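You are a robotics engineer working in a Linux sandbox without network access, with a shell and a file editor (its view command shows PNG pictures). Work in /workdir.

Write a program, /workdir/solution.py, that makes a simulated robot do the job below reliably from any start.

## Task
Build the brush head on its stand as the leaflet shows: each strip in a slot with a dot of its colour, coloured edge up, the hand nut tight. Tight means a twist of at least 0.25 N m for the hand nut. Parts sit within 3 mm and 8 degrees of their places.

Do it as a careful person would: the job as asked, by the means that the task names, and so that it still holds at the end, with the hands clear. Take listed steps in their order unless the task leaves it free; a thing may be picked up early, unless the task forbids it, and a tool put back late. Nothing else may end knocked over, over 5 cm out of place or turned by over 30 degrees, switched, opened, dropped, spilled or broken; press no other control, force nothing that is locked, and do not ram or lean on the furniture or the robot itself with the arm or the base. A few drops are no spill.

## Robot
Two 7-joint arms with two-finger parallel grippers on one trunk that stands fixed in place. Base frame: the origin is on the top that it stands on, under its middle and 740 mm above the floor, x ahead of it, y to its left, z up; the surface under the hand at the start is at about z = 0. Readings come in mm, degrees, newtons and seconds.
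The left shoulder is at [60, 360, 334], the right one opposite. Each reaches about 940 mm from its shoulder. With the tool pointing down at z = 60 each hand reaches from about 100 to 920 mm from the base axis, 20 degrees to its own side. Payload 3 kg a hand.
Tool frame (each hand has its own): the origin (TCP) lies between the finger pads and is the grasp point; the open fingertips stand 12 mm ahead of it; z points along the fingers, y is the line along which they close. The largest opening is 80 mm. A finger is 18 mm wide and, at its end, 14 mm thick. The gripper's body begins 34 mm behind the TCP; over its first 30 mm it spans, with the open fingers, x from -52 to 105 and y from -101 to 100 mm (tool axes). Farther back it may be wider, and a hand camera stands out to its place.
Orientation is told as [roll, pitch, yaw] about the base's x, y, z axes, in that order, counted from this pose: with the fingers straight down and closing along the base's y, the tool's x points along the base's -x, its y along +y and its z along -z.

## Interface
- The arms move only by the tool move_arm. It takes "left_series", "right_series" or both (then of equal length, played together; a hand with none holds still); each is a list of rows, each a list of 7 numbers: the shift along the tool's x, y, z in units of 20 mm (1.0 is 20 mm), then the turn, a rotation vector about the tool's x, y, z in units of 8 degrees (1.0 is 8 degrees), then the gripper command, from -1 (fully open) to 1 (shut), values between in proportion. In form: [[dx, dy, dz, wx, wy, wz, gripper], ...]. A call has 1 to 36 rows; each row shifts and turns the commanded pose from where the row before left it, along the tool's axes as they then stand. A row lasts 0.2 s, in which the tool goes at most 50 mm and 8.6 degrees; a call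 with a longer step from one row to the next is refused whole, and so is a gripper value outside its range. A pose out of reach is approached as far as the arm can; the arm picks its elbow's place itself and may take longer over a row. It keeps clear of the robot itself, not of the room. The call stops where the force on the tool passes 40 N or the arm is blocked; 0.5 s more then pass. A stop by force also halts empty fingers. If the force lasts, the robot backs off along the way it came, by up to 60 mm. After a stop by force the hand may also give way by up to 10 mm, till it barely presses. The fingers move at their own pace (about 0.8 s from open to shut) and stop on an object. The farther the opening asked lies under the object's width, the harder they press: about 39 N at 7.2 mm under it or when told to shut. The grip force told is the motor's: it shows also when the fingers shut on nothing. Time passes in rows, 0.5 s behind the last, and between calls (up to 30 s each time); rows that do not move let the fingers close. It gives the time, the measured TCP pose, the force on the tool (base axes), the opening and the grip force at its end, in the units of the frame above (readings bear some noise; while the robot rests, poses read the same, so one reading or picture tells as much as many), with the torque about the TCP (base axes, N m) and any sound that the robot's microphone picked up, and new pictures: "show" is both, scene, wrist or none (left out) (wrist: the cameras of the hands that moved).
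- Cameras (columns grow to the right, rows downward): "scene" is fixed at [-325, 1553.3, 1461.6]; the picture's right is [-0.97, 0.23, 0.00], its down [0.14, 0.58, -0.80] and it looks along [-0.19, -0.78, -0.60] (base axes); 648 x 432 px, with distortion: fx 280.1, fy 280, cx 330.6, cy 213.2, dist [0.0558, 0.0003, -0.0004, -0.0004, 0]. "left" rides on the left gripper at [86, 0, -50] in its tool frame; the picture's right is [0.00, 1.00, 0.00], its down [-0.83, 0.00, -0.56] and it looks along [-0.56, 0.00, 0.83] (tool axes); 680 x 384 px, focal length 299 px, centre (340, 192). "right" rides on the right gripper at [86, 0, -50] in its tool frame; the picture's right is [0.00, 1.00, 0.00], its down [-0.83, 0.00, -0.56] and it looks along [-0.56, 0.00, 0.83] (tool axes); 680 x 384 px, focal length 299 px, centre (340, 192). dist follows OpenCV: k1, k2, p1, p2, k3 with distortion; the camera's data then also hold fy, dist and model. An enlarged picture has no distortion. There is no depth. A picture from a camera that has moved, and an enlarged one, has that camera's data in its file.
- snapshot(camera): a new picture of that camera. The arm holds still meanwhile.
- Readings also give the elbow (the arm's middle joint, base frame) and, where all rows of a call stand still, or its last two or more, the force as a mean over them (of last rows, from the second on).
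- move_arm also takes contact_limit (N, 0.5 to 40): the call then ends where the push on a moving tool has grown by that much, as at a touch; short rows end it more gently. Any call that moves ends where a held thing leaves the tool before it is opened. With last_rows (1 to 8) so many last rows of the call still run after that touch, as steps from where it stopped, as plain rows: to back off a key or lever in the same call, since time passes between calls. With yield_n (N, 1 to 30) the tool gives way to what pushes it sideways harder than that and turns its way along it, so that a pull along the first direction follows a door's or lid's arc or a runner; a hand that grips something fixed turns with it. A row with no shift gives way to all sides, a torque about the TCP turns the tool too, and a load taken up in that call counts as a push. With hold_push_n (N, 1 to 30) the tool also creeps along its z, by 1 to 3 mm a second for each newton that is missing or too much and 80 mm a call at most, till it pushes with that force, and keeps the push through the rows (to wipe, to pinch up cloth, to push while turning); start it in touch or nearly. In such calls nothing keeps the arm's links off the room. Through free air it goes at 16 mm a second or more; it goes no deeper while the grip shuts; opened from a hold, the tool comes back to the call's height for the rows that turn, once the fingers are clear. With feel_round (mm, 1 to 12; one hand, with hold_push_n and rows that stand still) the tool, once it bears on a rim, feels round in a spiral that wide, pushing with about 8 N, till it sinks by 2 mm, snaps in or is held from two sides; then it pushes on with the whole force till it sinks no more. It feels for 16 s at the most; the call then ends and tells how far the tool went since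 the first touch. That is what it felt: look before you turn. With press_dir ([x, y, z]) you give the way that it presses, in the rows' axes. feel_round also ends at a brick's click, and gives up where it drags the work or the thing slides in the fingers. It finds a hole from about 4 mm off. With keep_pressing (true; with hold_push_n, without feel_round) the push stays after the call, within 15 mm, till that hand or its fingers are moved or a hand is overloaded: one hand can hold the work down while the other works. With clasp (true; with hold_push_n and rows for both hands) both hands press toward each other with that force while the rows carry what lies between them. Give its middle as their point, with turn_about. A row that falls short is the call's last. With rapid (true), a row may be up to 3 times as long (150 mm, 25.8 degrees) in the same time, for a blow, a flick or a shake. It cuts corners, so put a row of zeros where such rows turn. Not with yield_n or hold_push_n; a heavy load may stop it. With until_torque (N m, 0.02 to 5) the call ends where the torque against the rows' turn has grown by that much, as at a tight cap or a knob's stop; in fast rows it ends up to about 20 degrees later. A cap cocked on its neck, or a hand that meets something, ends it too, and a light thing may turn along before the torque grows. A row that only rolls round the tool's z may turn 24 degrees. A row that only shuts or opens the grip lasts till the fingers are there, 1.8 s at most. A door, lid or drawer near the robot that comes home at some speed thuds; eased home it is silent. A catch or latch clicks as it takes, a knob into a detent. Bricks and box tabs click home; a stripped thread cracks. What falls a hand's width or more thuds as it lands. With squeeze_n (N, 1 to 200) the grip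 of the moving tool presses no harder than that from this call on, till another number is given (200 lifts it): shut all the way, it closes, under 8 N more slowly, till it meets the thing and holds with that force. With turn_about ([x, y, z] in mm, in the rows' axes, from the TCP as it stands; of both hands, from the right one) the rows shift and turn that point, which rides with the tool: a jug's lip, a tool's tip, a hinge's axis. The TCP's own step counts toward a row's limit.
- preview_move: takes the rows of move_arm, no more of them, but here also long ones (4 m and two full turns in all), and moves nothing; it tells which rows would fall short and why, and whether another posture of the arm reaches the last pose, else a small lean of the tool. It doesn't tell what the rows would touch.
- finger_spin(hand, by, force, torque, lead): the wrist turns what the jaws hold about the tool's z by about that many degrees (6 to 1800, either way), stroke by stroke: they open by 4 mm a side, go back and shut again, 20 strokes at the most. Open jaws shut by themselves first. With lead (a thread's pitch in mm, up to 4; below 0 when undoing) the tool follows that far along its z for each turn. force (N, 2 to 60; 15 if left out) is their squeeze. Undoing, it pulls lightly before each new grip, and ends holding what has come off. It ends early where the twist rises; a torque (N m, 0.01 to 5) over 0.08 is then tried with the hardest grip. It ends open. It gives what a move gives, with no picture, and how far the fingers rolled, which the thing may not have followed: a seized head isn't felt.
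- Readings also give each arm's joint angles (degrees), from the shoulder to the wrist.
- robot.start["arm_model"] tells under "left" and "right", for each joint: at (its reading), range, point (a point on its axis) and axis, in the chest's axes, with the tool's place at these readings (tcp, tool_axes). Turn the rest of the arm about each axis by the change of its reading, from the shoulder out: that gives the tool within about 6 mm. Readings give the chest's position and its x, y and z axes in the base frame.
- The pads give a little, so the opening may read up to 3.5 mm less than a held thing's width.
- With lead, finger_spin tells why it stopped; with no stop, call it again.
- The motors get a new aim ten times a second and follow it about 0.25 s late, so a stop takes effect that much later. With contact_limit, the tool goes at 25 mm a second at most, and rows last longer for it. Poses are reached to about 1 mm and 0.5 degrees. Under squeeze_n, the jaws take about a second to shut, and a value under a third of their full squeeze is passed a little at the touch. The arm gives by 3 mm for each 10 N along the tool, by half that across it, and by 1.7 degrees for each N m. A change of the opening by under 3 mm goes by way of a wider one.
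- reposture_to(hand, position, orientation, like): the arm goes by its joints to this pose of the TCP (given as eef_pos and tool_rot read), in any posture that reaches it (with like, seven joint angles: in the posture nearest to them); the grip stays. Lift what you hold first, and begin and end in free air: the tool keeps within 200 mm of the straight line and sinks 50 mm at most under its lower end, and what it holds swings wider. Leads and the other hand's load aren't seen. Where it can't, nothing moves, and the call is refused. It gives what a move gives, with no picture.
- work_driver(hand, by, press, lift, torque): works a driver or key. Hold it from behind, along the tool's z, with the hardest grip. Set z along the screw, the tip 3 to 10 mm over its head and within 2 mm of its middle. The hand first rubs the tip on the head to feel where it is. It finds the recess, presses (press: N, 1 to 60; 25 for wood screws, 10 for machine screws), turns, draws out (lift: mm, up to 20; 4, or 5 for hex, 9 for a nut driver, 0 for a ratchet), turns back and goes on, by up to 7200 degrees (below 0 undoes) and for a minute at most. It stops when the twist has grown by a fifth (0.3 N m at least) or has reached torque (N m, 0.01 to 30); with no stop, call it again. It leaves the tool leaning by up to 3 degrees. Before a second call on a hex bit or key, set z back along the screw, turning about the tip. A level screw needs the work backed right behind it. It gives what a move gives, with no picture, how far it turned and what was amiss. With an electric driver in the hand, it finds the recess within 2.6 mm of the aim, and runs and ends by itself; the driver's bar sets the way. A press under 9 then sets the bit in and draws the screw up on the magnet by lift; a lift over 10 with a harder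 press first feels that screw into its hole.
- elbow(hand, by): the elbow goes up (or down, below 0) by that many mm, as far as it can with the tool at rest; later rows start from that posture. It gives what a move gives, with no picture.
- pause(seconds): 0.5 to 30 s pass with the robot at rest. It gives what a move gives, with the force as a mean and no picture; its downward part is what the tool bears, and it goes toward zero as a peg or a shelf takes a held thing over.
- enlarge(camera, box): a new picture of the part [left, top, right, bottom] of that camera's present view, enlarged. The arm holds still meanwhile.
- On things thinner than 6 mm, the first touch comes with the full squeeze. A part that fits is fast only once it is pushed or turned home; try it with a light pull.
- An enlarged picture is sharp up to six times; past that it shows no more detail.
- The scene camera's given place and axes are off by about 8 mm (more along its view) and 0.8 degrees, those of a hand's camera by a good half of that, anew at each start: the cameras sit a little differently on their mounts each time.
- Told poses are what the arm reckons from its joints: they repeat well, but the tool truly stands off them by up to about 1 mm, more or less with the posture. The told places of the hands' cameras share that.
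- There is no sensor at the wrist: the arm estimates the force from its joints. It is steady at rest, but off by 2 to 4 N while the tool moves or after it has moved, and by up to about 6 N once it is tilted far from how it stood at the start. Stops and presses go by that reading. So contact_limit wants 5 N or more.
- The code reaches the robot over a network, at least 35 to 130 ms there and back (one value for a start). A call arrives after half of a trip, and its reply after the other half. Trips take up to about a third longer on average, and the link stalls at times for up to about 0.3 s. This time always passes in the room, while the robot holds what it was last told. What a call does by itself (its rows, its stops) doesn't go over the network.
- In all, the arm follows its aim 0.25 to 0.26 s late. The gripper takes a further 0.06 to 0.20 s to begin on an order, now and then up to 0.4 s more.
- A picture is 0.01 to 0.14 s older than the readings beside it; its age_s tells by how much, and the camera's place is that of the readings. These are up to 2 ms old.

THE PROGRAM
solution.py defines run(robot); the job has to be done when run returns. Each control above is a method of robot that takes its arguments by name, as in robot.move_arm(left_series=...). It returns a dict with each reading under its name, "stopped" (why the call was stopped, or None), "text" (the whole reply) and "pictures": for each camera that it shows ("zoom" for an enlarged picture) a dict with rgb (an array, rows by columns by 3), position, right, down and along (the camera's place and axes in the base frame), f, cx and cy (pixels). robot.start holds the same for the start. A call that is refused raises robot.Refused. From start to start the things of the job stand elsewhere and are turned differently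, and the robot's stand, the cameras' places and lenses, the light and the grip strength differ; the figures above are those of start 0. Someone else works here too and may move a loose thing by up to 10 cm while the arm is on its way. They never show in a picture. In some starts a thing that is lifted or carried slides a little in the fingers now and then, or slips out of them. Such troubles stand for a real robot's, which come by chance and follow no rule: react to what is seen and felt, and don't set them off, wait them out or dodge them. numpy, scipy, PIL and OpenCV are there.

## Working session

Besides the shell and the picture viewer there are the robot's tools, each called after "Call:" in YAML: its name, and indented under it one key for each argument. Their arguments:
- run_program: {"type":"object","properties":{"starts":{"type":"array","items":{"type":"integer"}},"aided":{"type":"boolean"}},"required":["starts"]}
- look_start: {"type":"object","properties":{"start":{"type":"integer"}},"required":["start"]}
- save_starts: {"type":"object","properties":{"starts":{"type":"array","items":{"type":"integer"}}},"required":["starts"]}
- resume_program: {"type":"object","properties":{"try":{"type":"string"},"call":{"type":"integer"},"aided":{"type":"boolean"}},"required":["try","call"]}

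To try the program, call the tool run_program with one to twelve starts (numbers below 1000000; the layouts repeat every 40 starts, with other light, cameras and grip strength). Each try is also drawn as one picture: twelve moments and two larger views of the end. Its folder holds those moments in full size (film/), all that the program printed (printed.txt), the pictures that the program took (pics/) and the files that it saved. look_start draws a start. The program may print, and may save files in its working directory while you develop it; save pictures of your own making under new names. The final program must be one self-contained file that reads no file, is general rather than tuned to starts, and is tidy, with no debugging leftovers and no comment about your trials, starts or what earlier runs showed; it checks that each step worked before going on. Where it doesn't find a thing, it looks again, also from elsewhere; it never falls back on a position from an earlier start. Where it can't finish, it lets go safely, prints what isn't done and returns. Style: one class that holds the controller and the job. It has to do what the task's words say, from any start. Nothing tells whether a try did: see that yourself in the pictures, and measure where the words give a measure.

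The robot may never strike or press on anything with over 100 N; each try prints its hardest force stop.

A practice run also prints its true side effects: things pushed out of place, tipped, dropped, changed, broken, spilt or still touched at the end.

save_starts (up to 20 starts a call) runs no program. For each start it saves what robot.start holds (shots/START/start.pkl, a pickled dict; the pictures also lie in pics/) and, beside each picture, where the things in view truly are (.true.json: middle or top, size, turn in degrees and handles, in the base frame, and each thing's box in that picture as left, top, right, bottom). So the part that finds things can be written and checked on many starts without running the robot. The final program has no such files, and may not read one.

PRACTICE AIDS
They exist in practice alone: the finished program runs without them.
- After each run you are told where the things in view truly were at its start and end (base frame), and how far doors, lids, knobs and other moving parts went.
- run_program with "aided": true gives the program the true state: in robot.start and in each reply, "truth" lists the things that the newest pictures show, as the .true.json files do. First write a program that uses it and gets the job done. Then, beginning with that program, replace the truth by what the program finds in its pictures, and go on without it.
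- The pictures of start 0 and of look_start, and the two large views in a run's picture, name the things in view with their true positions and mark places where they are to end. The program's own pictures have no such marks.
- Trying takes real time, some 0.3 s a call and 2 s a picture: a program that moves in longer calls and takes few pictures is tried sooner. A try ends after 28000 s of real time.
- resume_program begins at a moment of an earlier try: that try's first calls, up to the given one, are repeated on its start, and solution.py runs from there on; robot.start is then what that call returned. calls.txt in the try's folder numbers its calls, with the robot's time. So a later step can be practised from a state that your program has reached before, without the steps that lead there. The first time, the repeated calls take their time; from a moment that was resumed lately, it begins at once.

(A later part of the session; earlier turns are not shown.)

```bash
cd /workdir; cat src/20_motion.py
```

```text
    # ------------------------------------------------------------------ kinematics

    def read_arm_model(self, hand):
        model, chest = self.now["arm_model"][hand], np.array(self.now["chest position"])
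        axes = unit(np.array(model["axis"]))
        tool = shift(*(np.array(model["tcp"]) + chest))
        tool[:3, :3] = Rotation.from_matrix(np.array(model["tool_axes"]).T).as_matrix()
        low, high = np.array(model["range"]).T
        points = np.array(model["point"]) + chest
        return Record(at=np.array(model["at"]), low=low, high=high, points=points, shoulder=points[0], axes=axes,
                      cross=np.array([np.cross(np.eye(3), axis) for axis in axes]), tool=tool)

    def forward(self, hand, joints):
        """Tool poses, and a point and the direction of each joint's axis, for rows of joint angles."""
        arm = self.arm[hand]
        angles = np.radians(joints - arm.at)[..., None, None]
        turns = np.eye(3) + np.sin(angles) * arm.cross + (1 - np.cos(angles)) * (arm.cross @ arm.cross)
        link = np.tile(np.eye(4), (len(joints), 1, 1))
        points, axes = [], []
        for i in range(7):
            points.append(link[:, :3, :3] @ arm.points[i] + link[:, :3, 3])
            axes.append(link[:, :3, :3] @ arm.axes[i])
            link[:, :3, :3] = link[:, :3, :3] @ turns[:, i]
            link[:, :3, 3] = points[-1] - link[:, :3, :3] @ arm.points[i]
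        return link @ arm.tool, np.stack(points, 1), np.stack(axes, 1)

    def inverse(self, hand, poses, joints, rounds=16):
        """Damped least squares from the given postures; gives the postures and which of them reach their pose."""
        low, high = self.arm[hand].low + 2.5, self.arm[hand].high - 2.5
        for _ in range(rounds):
            tool, points, axes = self.forward(hand, joints)
            twist = Rotation.from_matrix(poses[:, :3, :3] @ tool[:, :3, :3].transpose(0, 2, 1)).as_rotvec()
            error = np.hstack([(poses[:, :3, 3] - tool[:, :3, 3]) / 300, twist])
            reached = np.linalg.norm(error, axis=1) < 0.002
            if reached.all():
                break
            jacobian = np.concatenate([np.cross(axes, tool[:, None, :3, 3] - points) / 300, axes], 2)
            weighted = jacobian * np.clip(np.minimum(joints - low, high - joints) / 4, 0.03, 1)[..., None]
            gain = np.linalg.solve(jacobian.transpose(0, 2, 1) @ weighted + 1e-4 * np.eye(6), error[..., None])
            step = np.degrees((weighted @ gain)[..., 0])
            joints = np.clip(joints + step * np.minimum(1, 25 / (np.abs(step).max(1, keepdims=True) + 1e-9)), low, high)
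        return joints, reached

    def first_postures(self, hand, poses, swivel):
        """Guesses with the arm pointing at each pose, the elbow swung aside by swivel and the wrist rolled to fit."""
        arm = self.arm[hand]
        wrist = poses[:, :3, 3] - 200 * poses[:, :3, 2] - arm.shoulder
        bearing = np.degrees(np.arctan2(wrist[:, 1], wrist[:, 0])) * np.sign(arm.axes[0, 2])
        far = np.clip((np.hypot(wrist[:, 0], wrist[:, 1]) - 300) / 450, 0, 1)
        joints = np.outer(1 - far, [0, -20, 0, 160, 0, 45, 0]) + np.outer(far, [0, 45, 0, 70, 0, 65, 0])
        joints[:, 0] = bearing + swivel * np.where(joints[:, 1] > 0, 0.7, 0.9)
        joints[:, 2] = -swivel
        tool, _, axes = self.forward(hand, joints)
        across = np.cross(tool[:, :3, 1], poses[:, :3, 1])
        roll = np.degrees(np.arctan2((across * axes[:, 6]).sum(1), (tool[:, :3, 1] * poses[:, :3, 1]).sum(1)))
        middle = (arm.low[6] + arm.high[6]) / 2
        joints[:, 6] = middle + wrap(roll - middle)
        return np.clip(joints, arm.low + 5, arm.high - 5)

    # ------------------------------------------------------------------ solids and clearance

    @staticmethod
    def solid(pose, half_x, half_y, half_z, radius=0.0):
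        """A box about the pose whose upright edges are rounded outward by radius: a cylinder if it has no width."""
        return Record(pose=pose, back=inv(pose), half=np.array([half_x, half_y, half_z]), radius=radius)

    @staticmethod
    def gap(points, solids):
        """Signed distance from each point to the nearest solid."""
        nearest = np.full(points.shape[:-1], 1e3, np.float32)
        for solid in solids:
            local = points @ solid.back[:3, :3].T.astype(np.float32) + solid.back[:3, 3].astype(np.float32)
            x, y, z = np.moveaxis(np.abs(local) - solid.half.astype(np.float32), -1, 0)
            side = np.hypot(np.maximum(x, 0), np.maximum(y, 0)) + np.minimum(np.maximum(x, y), 0) - solid.radius
            nearest = np.minimum(nearest, np.hypot(np.maximum(side, 0), np.maximum(z, 0))
                                 + np.minimum(np.maximum(side, z), 0))
        return nearest

    def part_solids(self, kind, pose):
        if kind in COLOURS:
            return [self.solid(pose, *STRIP / 2)]
        if kind == "stand":
            return [self.solid(pose @ shift(z=PLATE / 2), 65, 65, PLATE / 2),
                    self.solid(pose @ shift(z=COLLAR / 2), 0, 0, COLLAR / 2, 22),
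                    self.solid(pose @ shift(z=SHOULDER / 2), 6, 6, SHOULDER / 2),
                    self.solid(pose @ shift(z=TIP / 2), 0, 0, TIP / 2, 5)]
        return [self.solid(pose, 0, 0, ROUND[kind][1] / 2, ROUND[kind][0])]

    def rack_pose(self, colour, index):
        """Where a strip stands in its rack on the kit board."""
        return self.board @ shift(44 * index - 22, 160 if colour == "red" else -160, BOARD_TOP + STRIP[2] / 2) @ turn(Z, -90)

    def ground(self):
        """The bench and the kit board."""
        bench = self.solid(shift(300, 0, -50), 1000, 2000, 50)
        return [bench] if self.board is None else [bench, self.solid(self.board, 130, 290, BOARD_TOP)]

    def fixtures(self):
        """The racks, the washer's post, the leaflet and the things of the neighbouring job."""
        if self.board is None:
            return [self.solid(shift(700, 0, 0), 250, 2000, 270), self.solid(shift(300, 0, 0), 200, 2000, 160)]
        solids = [self.solid(self.rack_pose(colour, i) @ shift(z=-STRIP[2] / 2), 30, 11, 10)
                  for colour in COLOURS for i in range(4)]
        solids += [self.solid(self.board @ shift(-90, 45, BOARD_TOP), 20, 20, 2),
                   self.solid(self.board @ shift(-25, -620), 102, 297, 19),
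                   self.solid(self.board @ shift(130, -615), 16, 302, 63),
                   self.solid(self.board @ shift(300, -900), 150, 300, 280)]
        if self.leaflet is not None:
            solids.append(self.solid(self.leaflet @ turn(Y, 27) @ shift(60, 0, 148), 60, 215, 152))
        return solids

    def things(self, without=()):
        """The solids of the stand and of all known parts."""
        parts = [part for part in [self.stand] + self.loose + self.built
                 if part is not None and part is not self.held and not any(part is other for other in without)]
        return [solid for part in parts for solid in self.part_solids(part.kind, part.pose)]

    def body(self, hand):
        """The room that an arm has to leave round its column, with its shoulder if it is parked."""
        foot = shift(*self.arm[hand].shoulder[:2])
        solids = [self.solid(foot @ shift(-25), 25, 0, 150, 98), self.solid(foot, 0, 0, 400, 66)]
        if hand in self.parked:
            solids.append(self.solid(shift(*self.arm[hand].shoulder) @ shift(z=10), 0, 62, 75, 66))
        return solids

    def trunk(self):
        return [self.solid(shift(-60), 0, 0, 1100, 50), self.solid(shift(-60), 0, 0, 40, 85)]

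    @staticmethod
    def box_points(low, high, spacing):
        """Points on the faces of a box."""
        axes = [np.linspace(a, b, int(np.ceil((b - a) / spacing)) + 1) for a, b in zip(low, high)]
        grid = np.stack(np.meshgrid(*axes), -1).reshape(-1, 3)
        return grid[(np.isclose(grid, low) | np.isclose(grid, high)).any(1)]

    def finger_points(self, opening):
        finger = np.vstack([self.box_points((-9, 0, -6), (9, 14, 12), 5),
                            self.box_points((-10, 9, -16), (10, 20, -14), 7),
                            self.box_points((-11, 14, -34), (11, 26, -22), 8)]) + Y * opening / 2
        return np.vstack([finger, finger * [1, -1, 1]])

    def palm_points(self):
        return np.vstack([self.box_points((-21, -100, -34), (21, 100, -34), 9),
                          self.box_points((-28, -103, -100), (28, 103, -48), 20),
                          self.box_points((-54, -18, -86), (-31, 18, -48), 10),
                          self.box_points((68, -16, -86), (107, 16, -49), 12),
                          self.box_points((30, -6, -100), (68, 6, -72), 14)])

    def held_points(self):
        """Points round the part in the hand, in the tool's frame."""
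        solid = self.part_solids(self.held.kind, self.held.in_hand)[0]
        half = solid.half + [solid.radius, solid.radius, 0]
        points = self.box_points(-half, half, 8)
        if solid.radius:
            points[:, :2] /= np.maximum(1, np.hypot(points[:, 0], points[:, 1]) / solid.radius)[:, None]
        return apply(solid.pose, points)

    def link_gap(self, hand, joints):
        """How far the links of the arm stay from the room, the trunk and the other arm."""
        _, points, _ = self.forward(hand, joints)
        elbow, wrist, roll = points[:, 3:4], points[:, 4:5], points[:, 6:7]
        along = np.linspace(0, 1, 7)[:, None]
        links = np.concatenate([elbow + (wrist - elbow) * along, roll, (roll + points[:, 5:6]) / 2], 1)
        others = self.fixtures() + self.things() + self.trunk() + self.body(self.other(hand))
        clear = self.gap(links, others).min(1) - 58
        own = self.gap(links[:, 2:], self.body(hand)[:2]).min(1) - 52
        return np.minimum(clear, own)

    def hand_cost(self, poses, opening, without):
        """The cost of tool poses by how close the hand comes to things; infinite where it would touch."""
        shape = poses.shape[:-2]
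        poses = poses.reshape(-1, 4, 4).astype(np.float32)
        fingers = apply(poses, self.finger_points(opening).astype(np.float32))
        palm = apply(poses, self.palm_points().astype(np.float32))
        centres = poses[:, :3, 3]
        things = self.fixtures() + self.things(without)
        robot = self.trunk() + self.body("left") + self.body("right")

        def least(points, solids, reach):
            return self.gap(points, [s for s in solids if self.gap(centres, [s]).min() < reach]).min(1)

        margins = [(least(fingers, self.ground(), 80), 1.2, 1.5), (least(fingers, things, 90), 1.8, 6.0),
                   (least(palm, things + self.ground(), 170), 2.0, 8.0), (least(palm, robot, 170), 0.0, 15.0)]
        cost = sum(np.where(gap < need, np.inf, 12 * np.clip((wish - gap) / wish, 0, 1) ** 2) for gap, need, wish in margins)
        return cost.reshape(shape)

    def arm_cost(self, hand, paths):
        """The cost of the best posture that follows each path, and that posture at the path's first pose."""
        arm = self.arm[hand]
        best, first = np.full(len(paths), np.inf), np.zeros((len(paths), 7))
        for swivel in (0, 30, -30):
            rows = np.flatnonzero(best > 8)
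            if not len(rows):
                break
            joints = self.first_postures(hand, paths[rows, -1], swivel)
            cost = np.zeros(len(rows))
            for k in reversed(range(paths.shape[1])):
                joints, reached = self.inverse(hand, paths[rows, k], joints)
                slack = np.minimum(joints - arm.low, arm.high - joints)
                slack[:, 3] = np.minimum(slack[:, 3], joints[:, 3] - 32)
                room = self.link_gap(hand, joints)
                here = (12 * (np.clip(1 - slack / 16, 0, None) ** 2).sum(1) + 10 * np.clip(1 - room / 25, 0, 1)
                        + 0.05 * np.abs(joints[:, 4]))
                cost = np.maximum(cost, np.where(reached & (room > 0), here, np.inf))
            cost += 0.1 * abs(swivel)
            better = cost < best[rows]
            best[rows[better]], first[rows[better]] = cost[better], joints[better]
        return best, first

    def plan(self, hands, paths, costs, opening, without=(), enough=8):
        """The cheapest ways to follow one of the paths (rows of tool poses), best first."""
        paths, costs, ways = np.asarray(paths), np.asarray(costs, float), []
        order = np.argsort(costs, kind="stable")
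        for begin in range(0, len(order), 150):
            rows = order[begin:begin + 150]
            if len(ways) >= enough and ways[enough // 2].cost <= costs[rows[0]] + 2:
                break
            near = self.hand_cost(paths[rows, -1], opening, without)
            rows, near = rows[np.isfinite(near)], near[np.isfinite(near)]
            for hand in hands if len(rows) else ():
                arm, joints = self.arm_cost(hand, paths[rows])
                ways += [Record(hand=hand, index=row, path=paths[row], joints=joints[i], cost=costs[row] + near[i] + arm[i],
                                checked=False) for i, row in enumerate(rows) if np.isfinite(arm[i])]
            ways.sort(key=lambda way: way.cost)
            ways = self.with_free_course(ways, opening, without, enough)
        return ways[:enough]

    def with_free_course(self, ways, opening, without, enough):
        """Drops the leading ways on which the hand would touch something before their last pose."""
        kept = []
        for i, way in enumerate(ways):
            if len(kept) == enough:
                return kept + ways[i:]
            if not way.checked:
                course = [pose for a, b in zip(way.path, way.path[1:]) for pose in self.between(a, b, 14)[:-1]]
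                way.checked = not course or np.isfinite(self.hand_cost(np.array(course), opening, without)).all()
            if way.checked:
                kept.append(way)
        return kept

    @staticmethod
    def between(start, end, step):
        """Poses along the straight way from start to end, without the start."""
        twist = Rotation.from_matrix(start[:3, :3].T @ end[:3, :3]).as_rotvec(degrees=True)
        move = end[:3, 3] - start[:3, 3]
        count = int(np.ceil(max(np.linalg.norm(move) / step, np.linalg.norm(twist) / 8, 0.5)))
        return [shift(*move * k / count) @ start @ turn(twist, k / count) for k in range(1, count + 1)]

    # ------------------------------------------------------------------ motion

    @staticmethod
    def other(hand):
        return HANDS[1 - HANDS.index(hand)]

    def tcp(self, hand):
        pose = shift(*self.now[hand + "_eef_pos"])
        pose[:3, :3] = Rotation.from_euler("xyz", self.now[hand + "_tool_rot"], degrees=True).as_matrix()
        return pose @ DOWN

    def joints(self, hand):
        return np.array(self.now[hand + "_joint angles"], float)

    def rows(self, hand, poses):
        """The rows of move_arm that lead from the commanded pose through the poses."""
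        rows, last = [], self.aim[hand]
        for pose in poses:
            step = inv(last) @ pose
            twist = Rotation.from_matrix(step[:3, :3]).as_rotvec(degrees=True)
            rows.append([float(value) for value in (*step[:3, 3] / 20, *twist / 8, 1 - self.jaw[hand] / 40)])
            last = pose
        return rows

    def move(self, hand, target, step=35.0, **options):
        """Moves the tool straight to the target; tells whether it got there without a stop."""
        self.parked.discard(hand)
        poses = self.between(self.aim[hand], target, step)
        for begin in range(0, len(poses), 36):
            batch, start = poses[begin:begin + 36], self.aim[hand]
            self.now = self.robot.move_arm(**{hand + "_series": self.rows(hand, batch)}, **options)
            here, stop = self.tcp(hand), self.now["stopped"]
            if stop and "on the row's line" in stop:
                way = batch[-1][:3, 3] - start[:3, 3]
                share = np.clip((here[:3, 3] - start[:3, 3]) @ way / max(way @ way, 1e-9), 0, 1)
                self.aim[hand] = shift(*start[:3, 3] + share * way - batch[-1][:3, 3]) @ batch[int(share * (len(batch) - 1))]
                self.aim[hand][:3, 3] = start[:3, 3] + share * way
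                return False
            if stop or np.linalg.norm(here[:3, 3] - batch[-1][:3, 3]) > 6:
                self.aim[hand] = here
                return False
            self.aim[hand] = batch[-1]
        return True

    def set_jaws(self, hand, opening):
        self.jaw[hand] = float(np.clip(opening, 0, 80))
        self.now = self.robot.move_arm(**{hand + "_series": self.rows(hand, [self.aim[hand]])})

    def in_reach(self, hand, poses):
        """Asks the robot whether the arm can follow the poses from where it stands."""
        return "fall short" not in self.robot.preview_move(**{hand + "_series": self.rows(hand, poses)})["text"]

    def reposture(self, hand, joints, pose=None):
        pose = self.forward(hand, joints[None])[0][0] if pose is None else pose
        angles = Rotation.from_matrix((pose @ DOWN)[:3, :3]).as_euler("xyz", degrees=True)
        try:
            self.now = self.robot.reposture_to(hand=hand, position=pose[:3, 3].tolist(), orientation=angles.tolist(),
                                               like=joints.tolist())
        except self.robot.Refused:
            return False
        self.parked.discard(hand)
        arrived = not self.now["stopped"] and np.linalg.norm(self.tcp(hand)[:3, 3] - pose[:3, 3]) < 4
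        self.aim[hand] = pose if arrived else self.tcp(hand)
        return arrived

    def sweep_is_free(self, hand, start, end):
        """Whether the hand and its load stay clear of the room while the joints go evenly from start to end."""
        poses = self.forward(hand, np.linspace(start, end, 16))[0]
        points = [self.finger_points(self.jaw[hand])[::4], self.palm_points()[::2]]
        if self.held is not None and self.held.hand == hand:
            points.append(self.held_points())
        gaps = self.gap(apply(poses, np.vstack(points)), self.ground() + self.fixtures() + self.things()).min(1)
        return gaps.min() > min(20.0, gaps[0] - 3, gaps[-1] - 3)

    def swing(self, hand, joints, pose=None):
        """Goes by the joints to a posture, over a raised posture if the direct way is barred."""
        start = self.joints(hand)
        if self.sweep_is_free(hand, start, joints) and self.reposture(hand, joints, pose):
            return True
        for share in (0.25, 0.5, 0.8):
            start = self.joints(hand)
            over = (start + joints) / 2
            over[1:6] += share * (PARKED - over)[1:6]
            if self.sweep_is_free(hand, start, over) and self.sweep_is_free(hand, over, joints):
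                if self.reposture(hand, over) and self.reposture(hand, joints, pose):
                    return True
        return False

    def rise(self, hand, height=CARRY_HEIGHT):
        """Lifts the tool to the height, backing out along its fingers if it cannot go straight up."""
        here = self.aim[hand]
        lift = height - here[2, 3]
        if lift < 3:
            return
        ways = [shift(z=lift) @ here, here @ shift(z=lift / min(here[2, 2], -0.5))]
        self.move(hand, next((way for way in ways if self.in_reach(hand, [way])), ways[0]))

    def park(self, hand):
        if hand not in self.parked:
            self.rise(hand)
            if not self.swing(hand, PARKED):
                raise RuntimeError(f"the {hand} arm cannot get out of the way")
            self.parked.add(hand)

    def enter(self, way):
        """Brings the arm to the first pose of a planned way; tells whether it can follow the rest."""
        self.park(self.other(way.hand))
        self.rise(way.hand, min(CARRY_HEIGHT, way.path[0][2, 3]))
        if not self.swing(way.hand, way.joints, way.path[0]):
            return False
        return len(way.path) == 1 or self.in_reach(way.hand, way.path[1:])
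```

```bash
cd /workdir; cat src/30_camera.py; cat dev/collect.py; cat dev/show.py; cat tab.py
```

```text
    # ------------------------------------------------------------------ cameras

    @staticmethod
    def told_camera(picture):
        pose = shift(*picture["position"])
        axes = np.column_stack([picture["right"], picture["down"], picture["along"]])
        pose[:3, :3] = Rotation.from_matrix(axes).as_matrix()
        return pose

    def shot(self, hand, picture):
        image = cv2.GaussianBlur(np.asarray(picture["rgb"], np.float32), (0, 0), 0.7)
        return Record(hand=hand, image=image, told=self.told_camera(picture), wobble=np.eye(4), f=picture["f"],
                      centre=np.array([picture["cx"], picture["cy"]]) - 0.5, tool=self.tcp(hand),
                      opening=self.now[hand + "_opening"])

    def camera(self, shot):
        return shot.told @ self.lens[shot.hand] @ shot.wobble

    def project(self, shot, points):
        local = apply(inv(self.camera(shot)), np.atleast_2d(points))
        return shot.centre + shot.f * local[..., :2] / np.maximum(local[..., 2:], 1.0)

    def cast(self, shot, pixels, height):
        """Where the rays through the pixels meet the level plane at the height."""
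        camera, pixels = self.camera(shot), np.atleast_2d(pixels)
        rays = np.column_stack([(pixels - shot.centre) / shot.f, np.ones(len(pixels))]) @ camera[:3, :3].T
        return camera[:3, 3] + rays * (height - camera[2, 3]) / np.minimum(rays[:, 2:], -1e-3)

    def settle(self, hand):
        self.now = self.robot.move_arm(**{hand + "_series": self.rows(hand, [self.aim[hand]])})

    def wide_shot(self, hand):
        return self.shot(hand, self.robot.snapshot(camera=hand)["pictures"][hand])

    def close_shot(self, hand, point, reach):
        """An enlarged picture that shows reach mm round the point."""
        full = self.robot.start["pictures"][hand]
        size = np.array(np.shape(full["rgb"])[1::-1], float)
        local = apply(inv(self.tcp(hand) @ self.mount[hand] @ self.lens[hand]), np.atleast_2d(point))[0]
        depth = max(local[2], 30.0)
        half = size / size[1] * np.clip(full["f"] * reach / depth, size[1] / 12, size[1] / 2)
        middle = np.clip(np.array([full["cx"], full["cy"]]) + full["f"] * local[:2] / depth, half, size - half)
        box = [float(value) for value in (*middle - half, *middle + half)]
        return self.shot(hand, self.robot.enlarge(camera=hand, box=box)["pictures"]["zoom"])

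    def view_pose(self, hand, target, distance, slant, yaw):
        """The tool pose from which the camera sees the target, slanted from straight above, clear of the fingers."""
        sight = self.mount[hand][:3, :3] @ unit(np.array([0, -0.15, 1]))
        pose = turn(Z, yaw) @ turn(Y, np.degrees(np.arctan2(-sight[0], sight[2])) - slant) @ DOWN
        pose[:3, 3] = target - pose[:3, :3] @ (self.mount[hand][:3, 3] + distance * sight)
        return pose

    def bearing(self, hand, point):
        offset = np.asarray(point)[:2] - self.arm[hand].shoulder[:2]
        return np.degrees(np.arctan2(offset[1], offset[0]))

    def go_look(self, hands, target, distance, slant=0.0, yaw=0.0):
        """Takes one of the hands to a view as near to the wished one as it can; gives that hand, or None."""
        ways = []
        for hand in hands:
            options = [(a, b, c) for a in (0, 60, -50) for b in (0, 15, -15, 30) for c in (0, 25, -25, 50, -50)]
            paths = [[self.view_pose(hand, target, distance + a, slant + b, self.bearing(hand, target) + yaw + c)]
                     for a, b, c in options]
            costs = [0.08 * abs(a) + 0.4 * abs(b) + 0.2 * abs(c) + 1e3 * (path[0][2, 3] < CARRY_HEIGHT - 25)
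                     + 4 * (hand in self.parked) for (a, b, c), path in zip(options, paths)]
            ways += [way for way in self.plan([hand], paths, costs, 80, enough=3) if way.cost < 1e3]
        for way in sorted(ways, key=lambda way: way.cost):
            if self.enter(way):
                self.settle(way.hand)
                return way.hand
        return None


import pickle
def run(robot):
    import builtins; log=open("log.txt","w"); print=lambda *a: builtins.print(*a,file=log,flush=True)
    j=BrushHeadJob(robot); shots=[]; truth={}
    class P:
        Refused=robot.Refused; start=robot.start
        def __getattr__(s,n):
            def f(**k):
                try: o=getattr(robot,n)(**k)
                except robot.Refused as e: print('refused',n,k,e); raise
                for t in o.get('truth') or []: truth[(t['name'],round(t['centre'][0]/8),round(t['centre'][1]/8))]=t
                if o.get('stopped'): print(n,o['stopped'])
                return o
            return f
    j.robot=P(); raw=[]
    orig=j.shot
    def shot(h,pic):
        s=orig(h,pic); d=dict(vars(s)); d['image']=pic['rgb']; d['tag']=j.tag; d['joints']=j.joints(h); shots.append(d); return s
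    j.shot=shot
    for t in robot.start['truth']: truth[(t['name'],round(t['centre'][0]/8),round(t['centre'][1]/8))]=t
    for h in HANDS: j.rise(h,350)
    j.tag='first'
    for h,y in (('right',-30),('left',380)):
        print(j.go_look([h],np.array([290,y,0.]),480)); j.wide_shot(h)
    S=np.array([t for t in truth.values() if t['name']=='dressing stand'][0]['centre'],float); S[2]=12
    j.board=shift(S[0]-25,S[1]); j.leaflet=shift(S[0]+130,S[1]); j.stand=Record(kind='stand',pose=shift(*S))
    K={'end flange':'flange','hand nut':'nut','slotted hub':'hub','spacer ring':'ring','thick washer':'washer'}
    for h,s in (('left',1),('right',-1)):
        for i,(dx,dy,dist,sl,yaw) in enumerate([(-70,190,400,0,0),(-20,70,290,25,0),(-20,70,290,0,75),(-20,70,290,0,-75),(-20,70,290,15,170),(-90,0,380,0,0)]):
            j.tag='cal%d'%i
            r=j.go_look([h],S+[dx,s*dy,0],dist,sl,yaw if s<0 else -yaw); print(h,i,r,j.now['t'],j.now[h+'_eef_pos'],j.now[h+'_tool_rot'],j.now[h+'_joint angles'])
            if r:
                j.wide_shot(h)
                if i in (0,5):
                    for t in list(truth.values()):
                        dy2=(t['centre'][1]-S[1])*s
                        if t['name'] in K and (dy2>110 if i==0 else -10<dy2<=110):
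                            j.tag=(K[t['name']],t['centre']); j.close_shot(h,np.array(t['centre'])+np.random.uniform(-5,5,3),50)
                if i==1: j.tag='standzoom'; j.close_shot(h,S+[0,0,90],70)
    pickle.dump(dict(shots=shots,truth=list(truth.values()),start={k:v for k,v in robot.start.items()}),open('data.pkl','wb'))
import pickle,sys,cv2,numpy as np
def sheet(ims,cols,out,scale=1.0):
    ims=[cv2.resize(i,None,fx=scale,fy=scale,interpolation=cv2.INTER_AREA) for i in ims]
    while len(ims)%cols: ims.append(ims[0]*0)
    cv2.imwrite(out,np.vstack([np.hstack(ims[i:i+cols]) for i in range(0,len(ims),cols)])[:,:,::-1])
if __name__=='__main__':
    d=pickle.load(open(sys.argv[1]+'/data.pkl','rb')); ims=[]
    for s in d['shots']:
        im=s['image'].copy(); cv2.putText(im,s['hand'][0]+' '+str(s['tag']),(5,25),0,0.8,(0,255,0),2); ims.append(im)
    sheet(ims,4,'pics/m1.png',0.55)
import json,pickle,sys
for s in range(int(sys.argv[1]),int(sys.argv[2])):
    seen={}
    for c in ['scene','left','right']:
        try: d=json.load(open(f'shots/{s}/pics/000_{c}.true.json'))
        except Exception as e: continue
        for t in d['things']:
            seen[(t['name'],tuple(t['centre']))]=t
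    st=pickle.load(open(f'shots/{s}/start.pkl','rb'))
    print('== start',s, st['left_eef_pos'], st['right_eef_pos'], st['chest position'])
    strips={}
    for k,t in sorted(seen.items()):
        if 'strip' in k[0]:
            strips.setdefault(k[0][:4],[]).append((*map(int,t['centre']),int(t['yaw']),t['tilt']))
        elif 'hinge' in k[0]: pass
        else: print('  ',k[0],list(map(int,t['centre'])),list(map(int,t['size'])),t['yaw'],t['tilt'],t['foot_top_z'])
    for k,v in strips.items(): print('  ',k,v)
```

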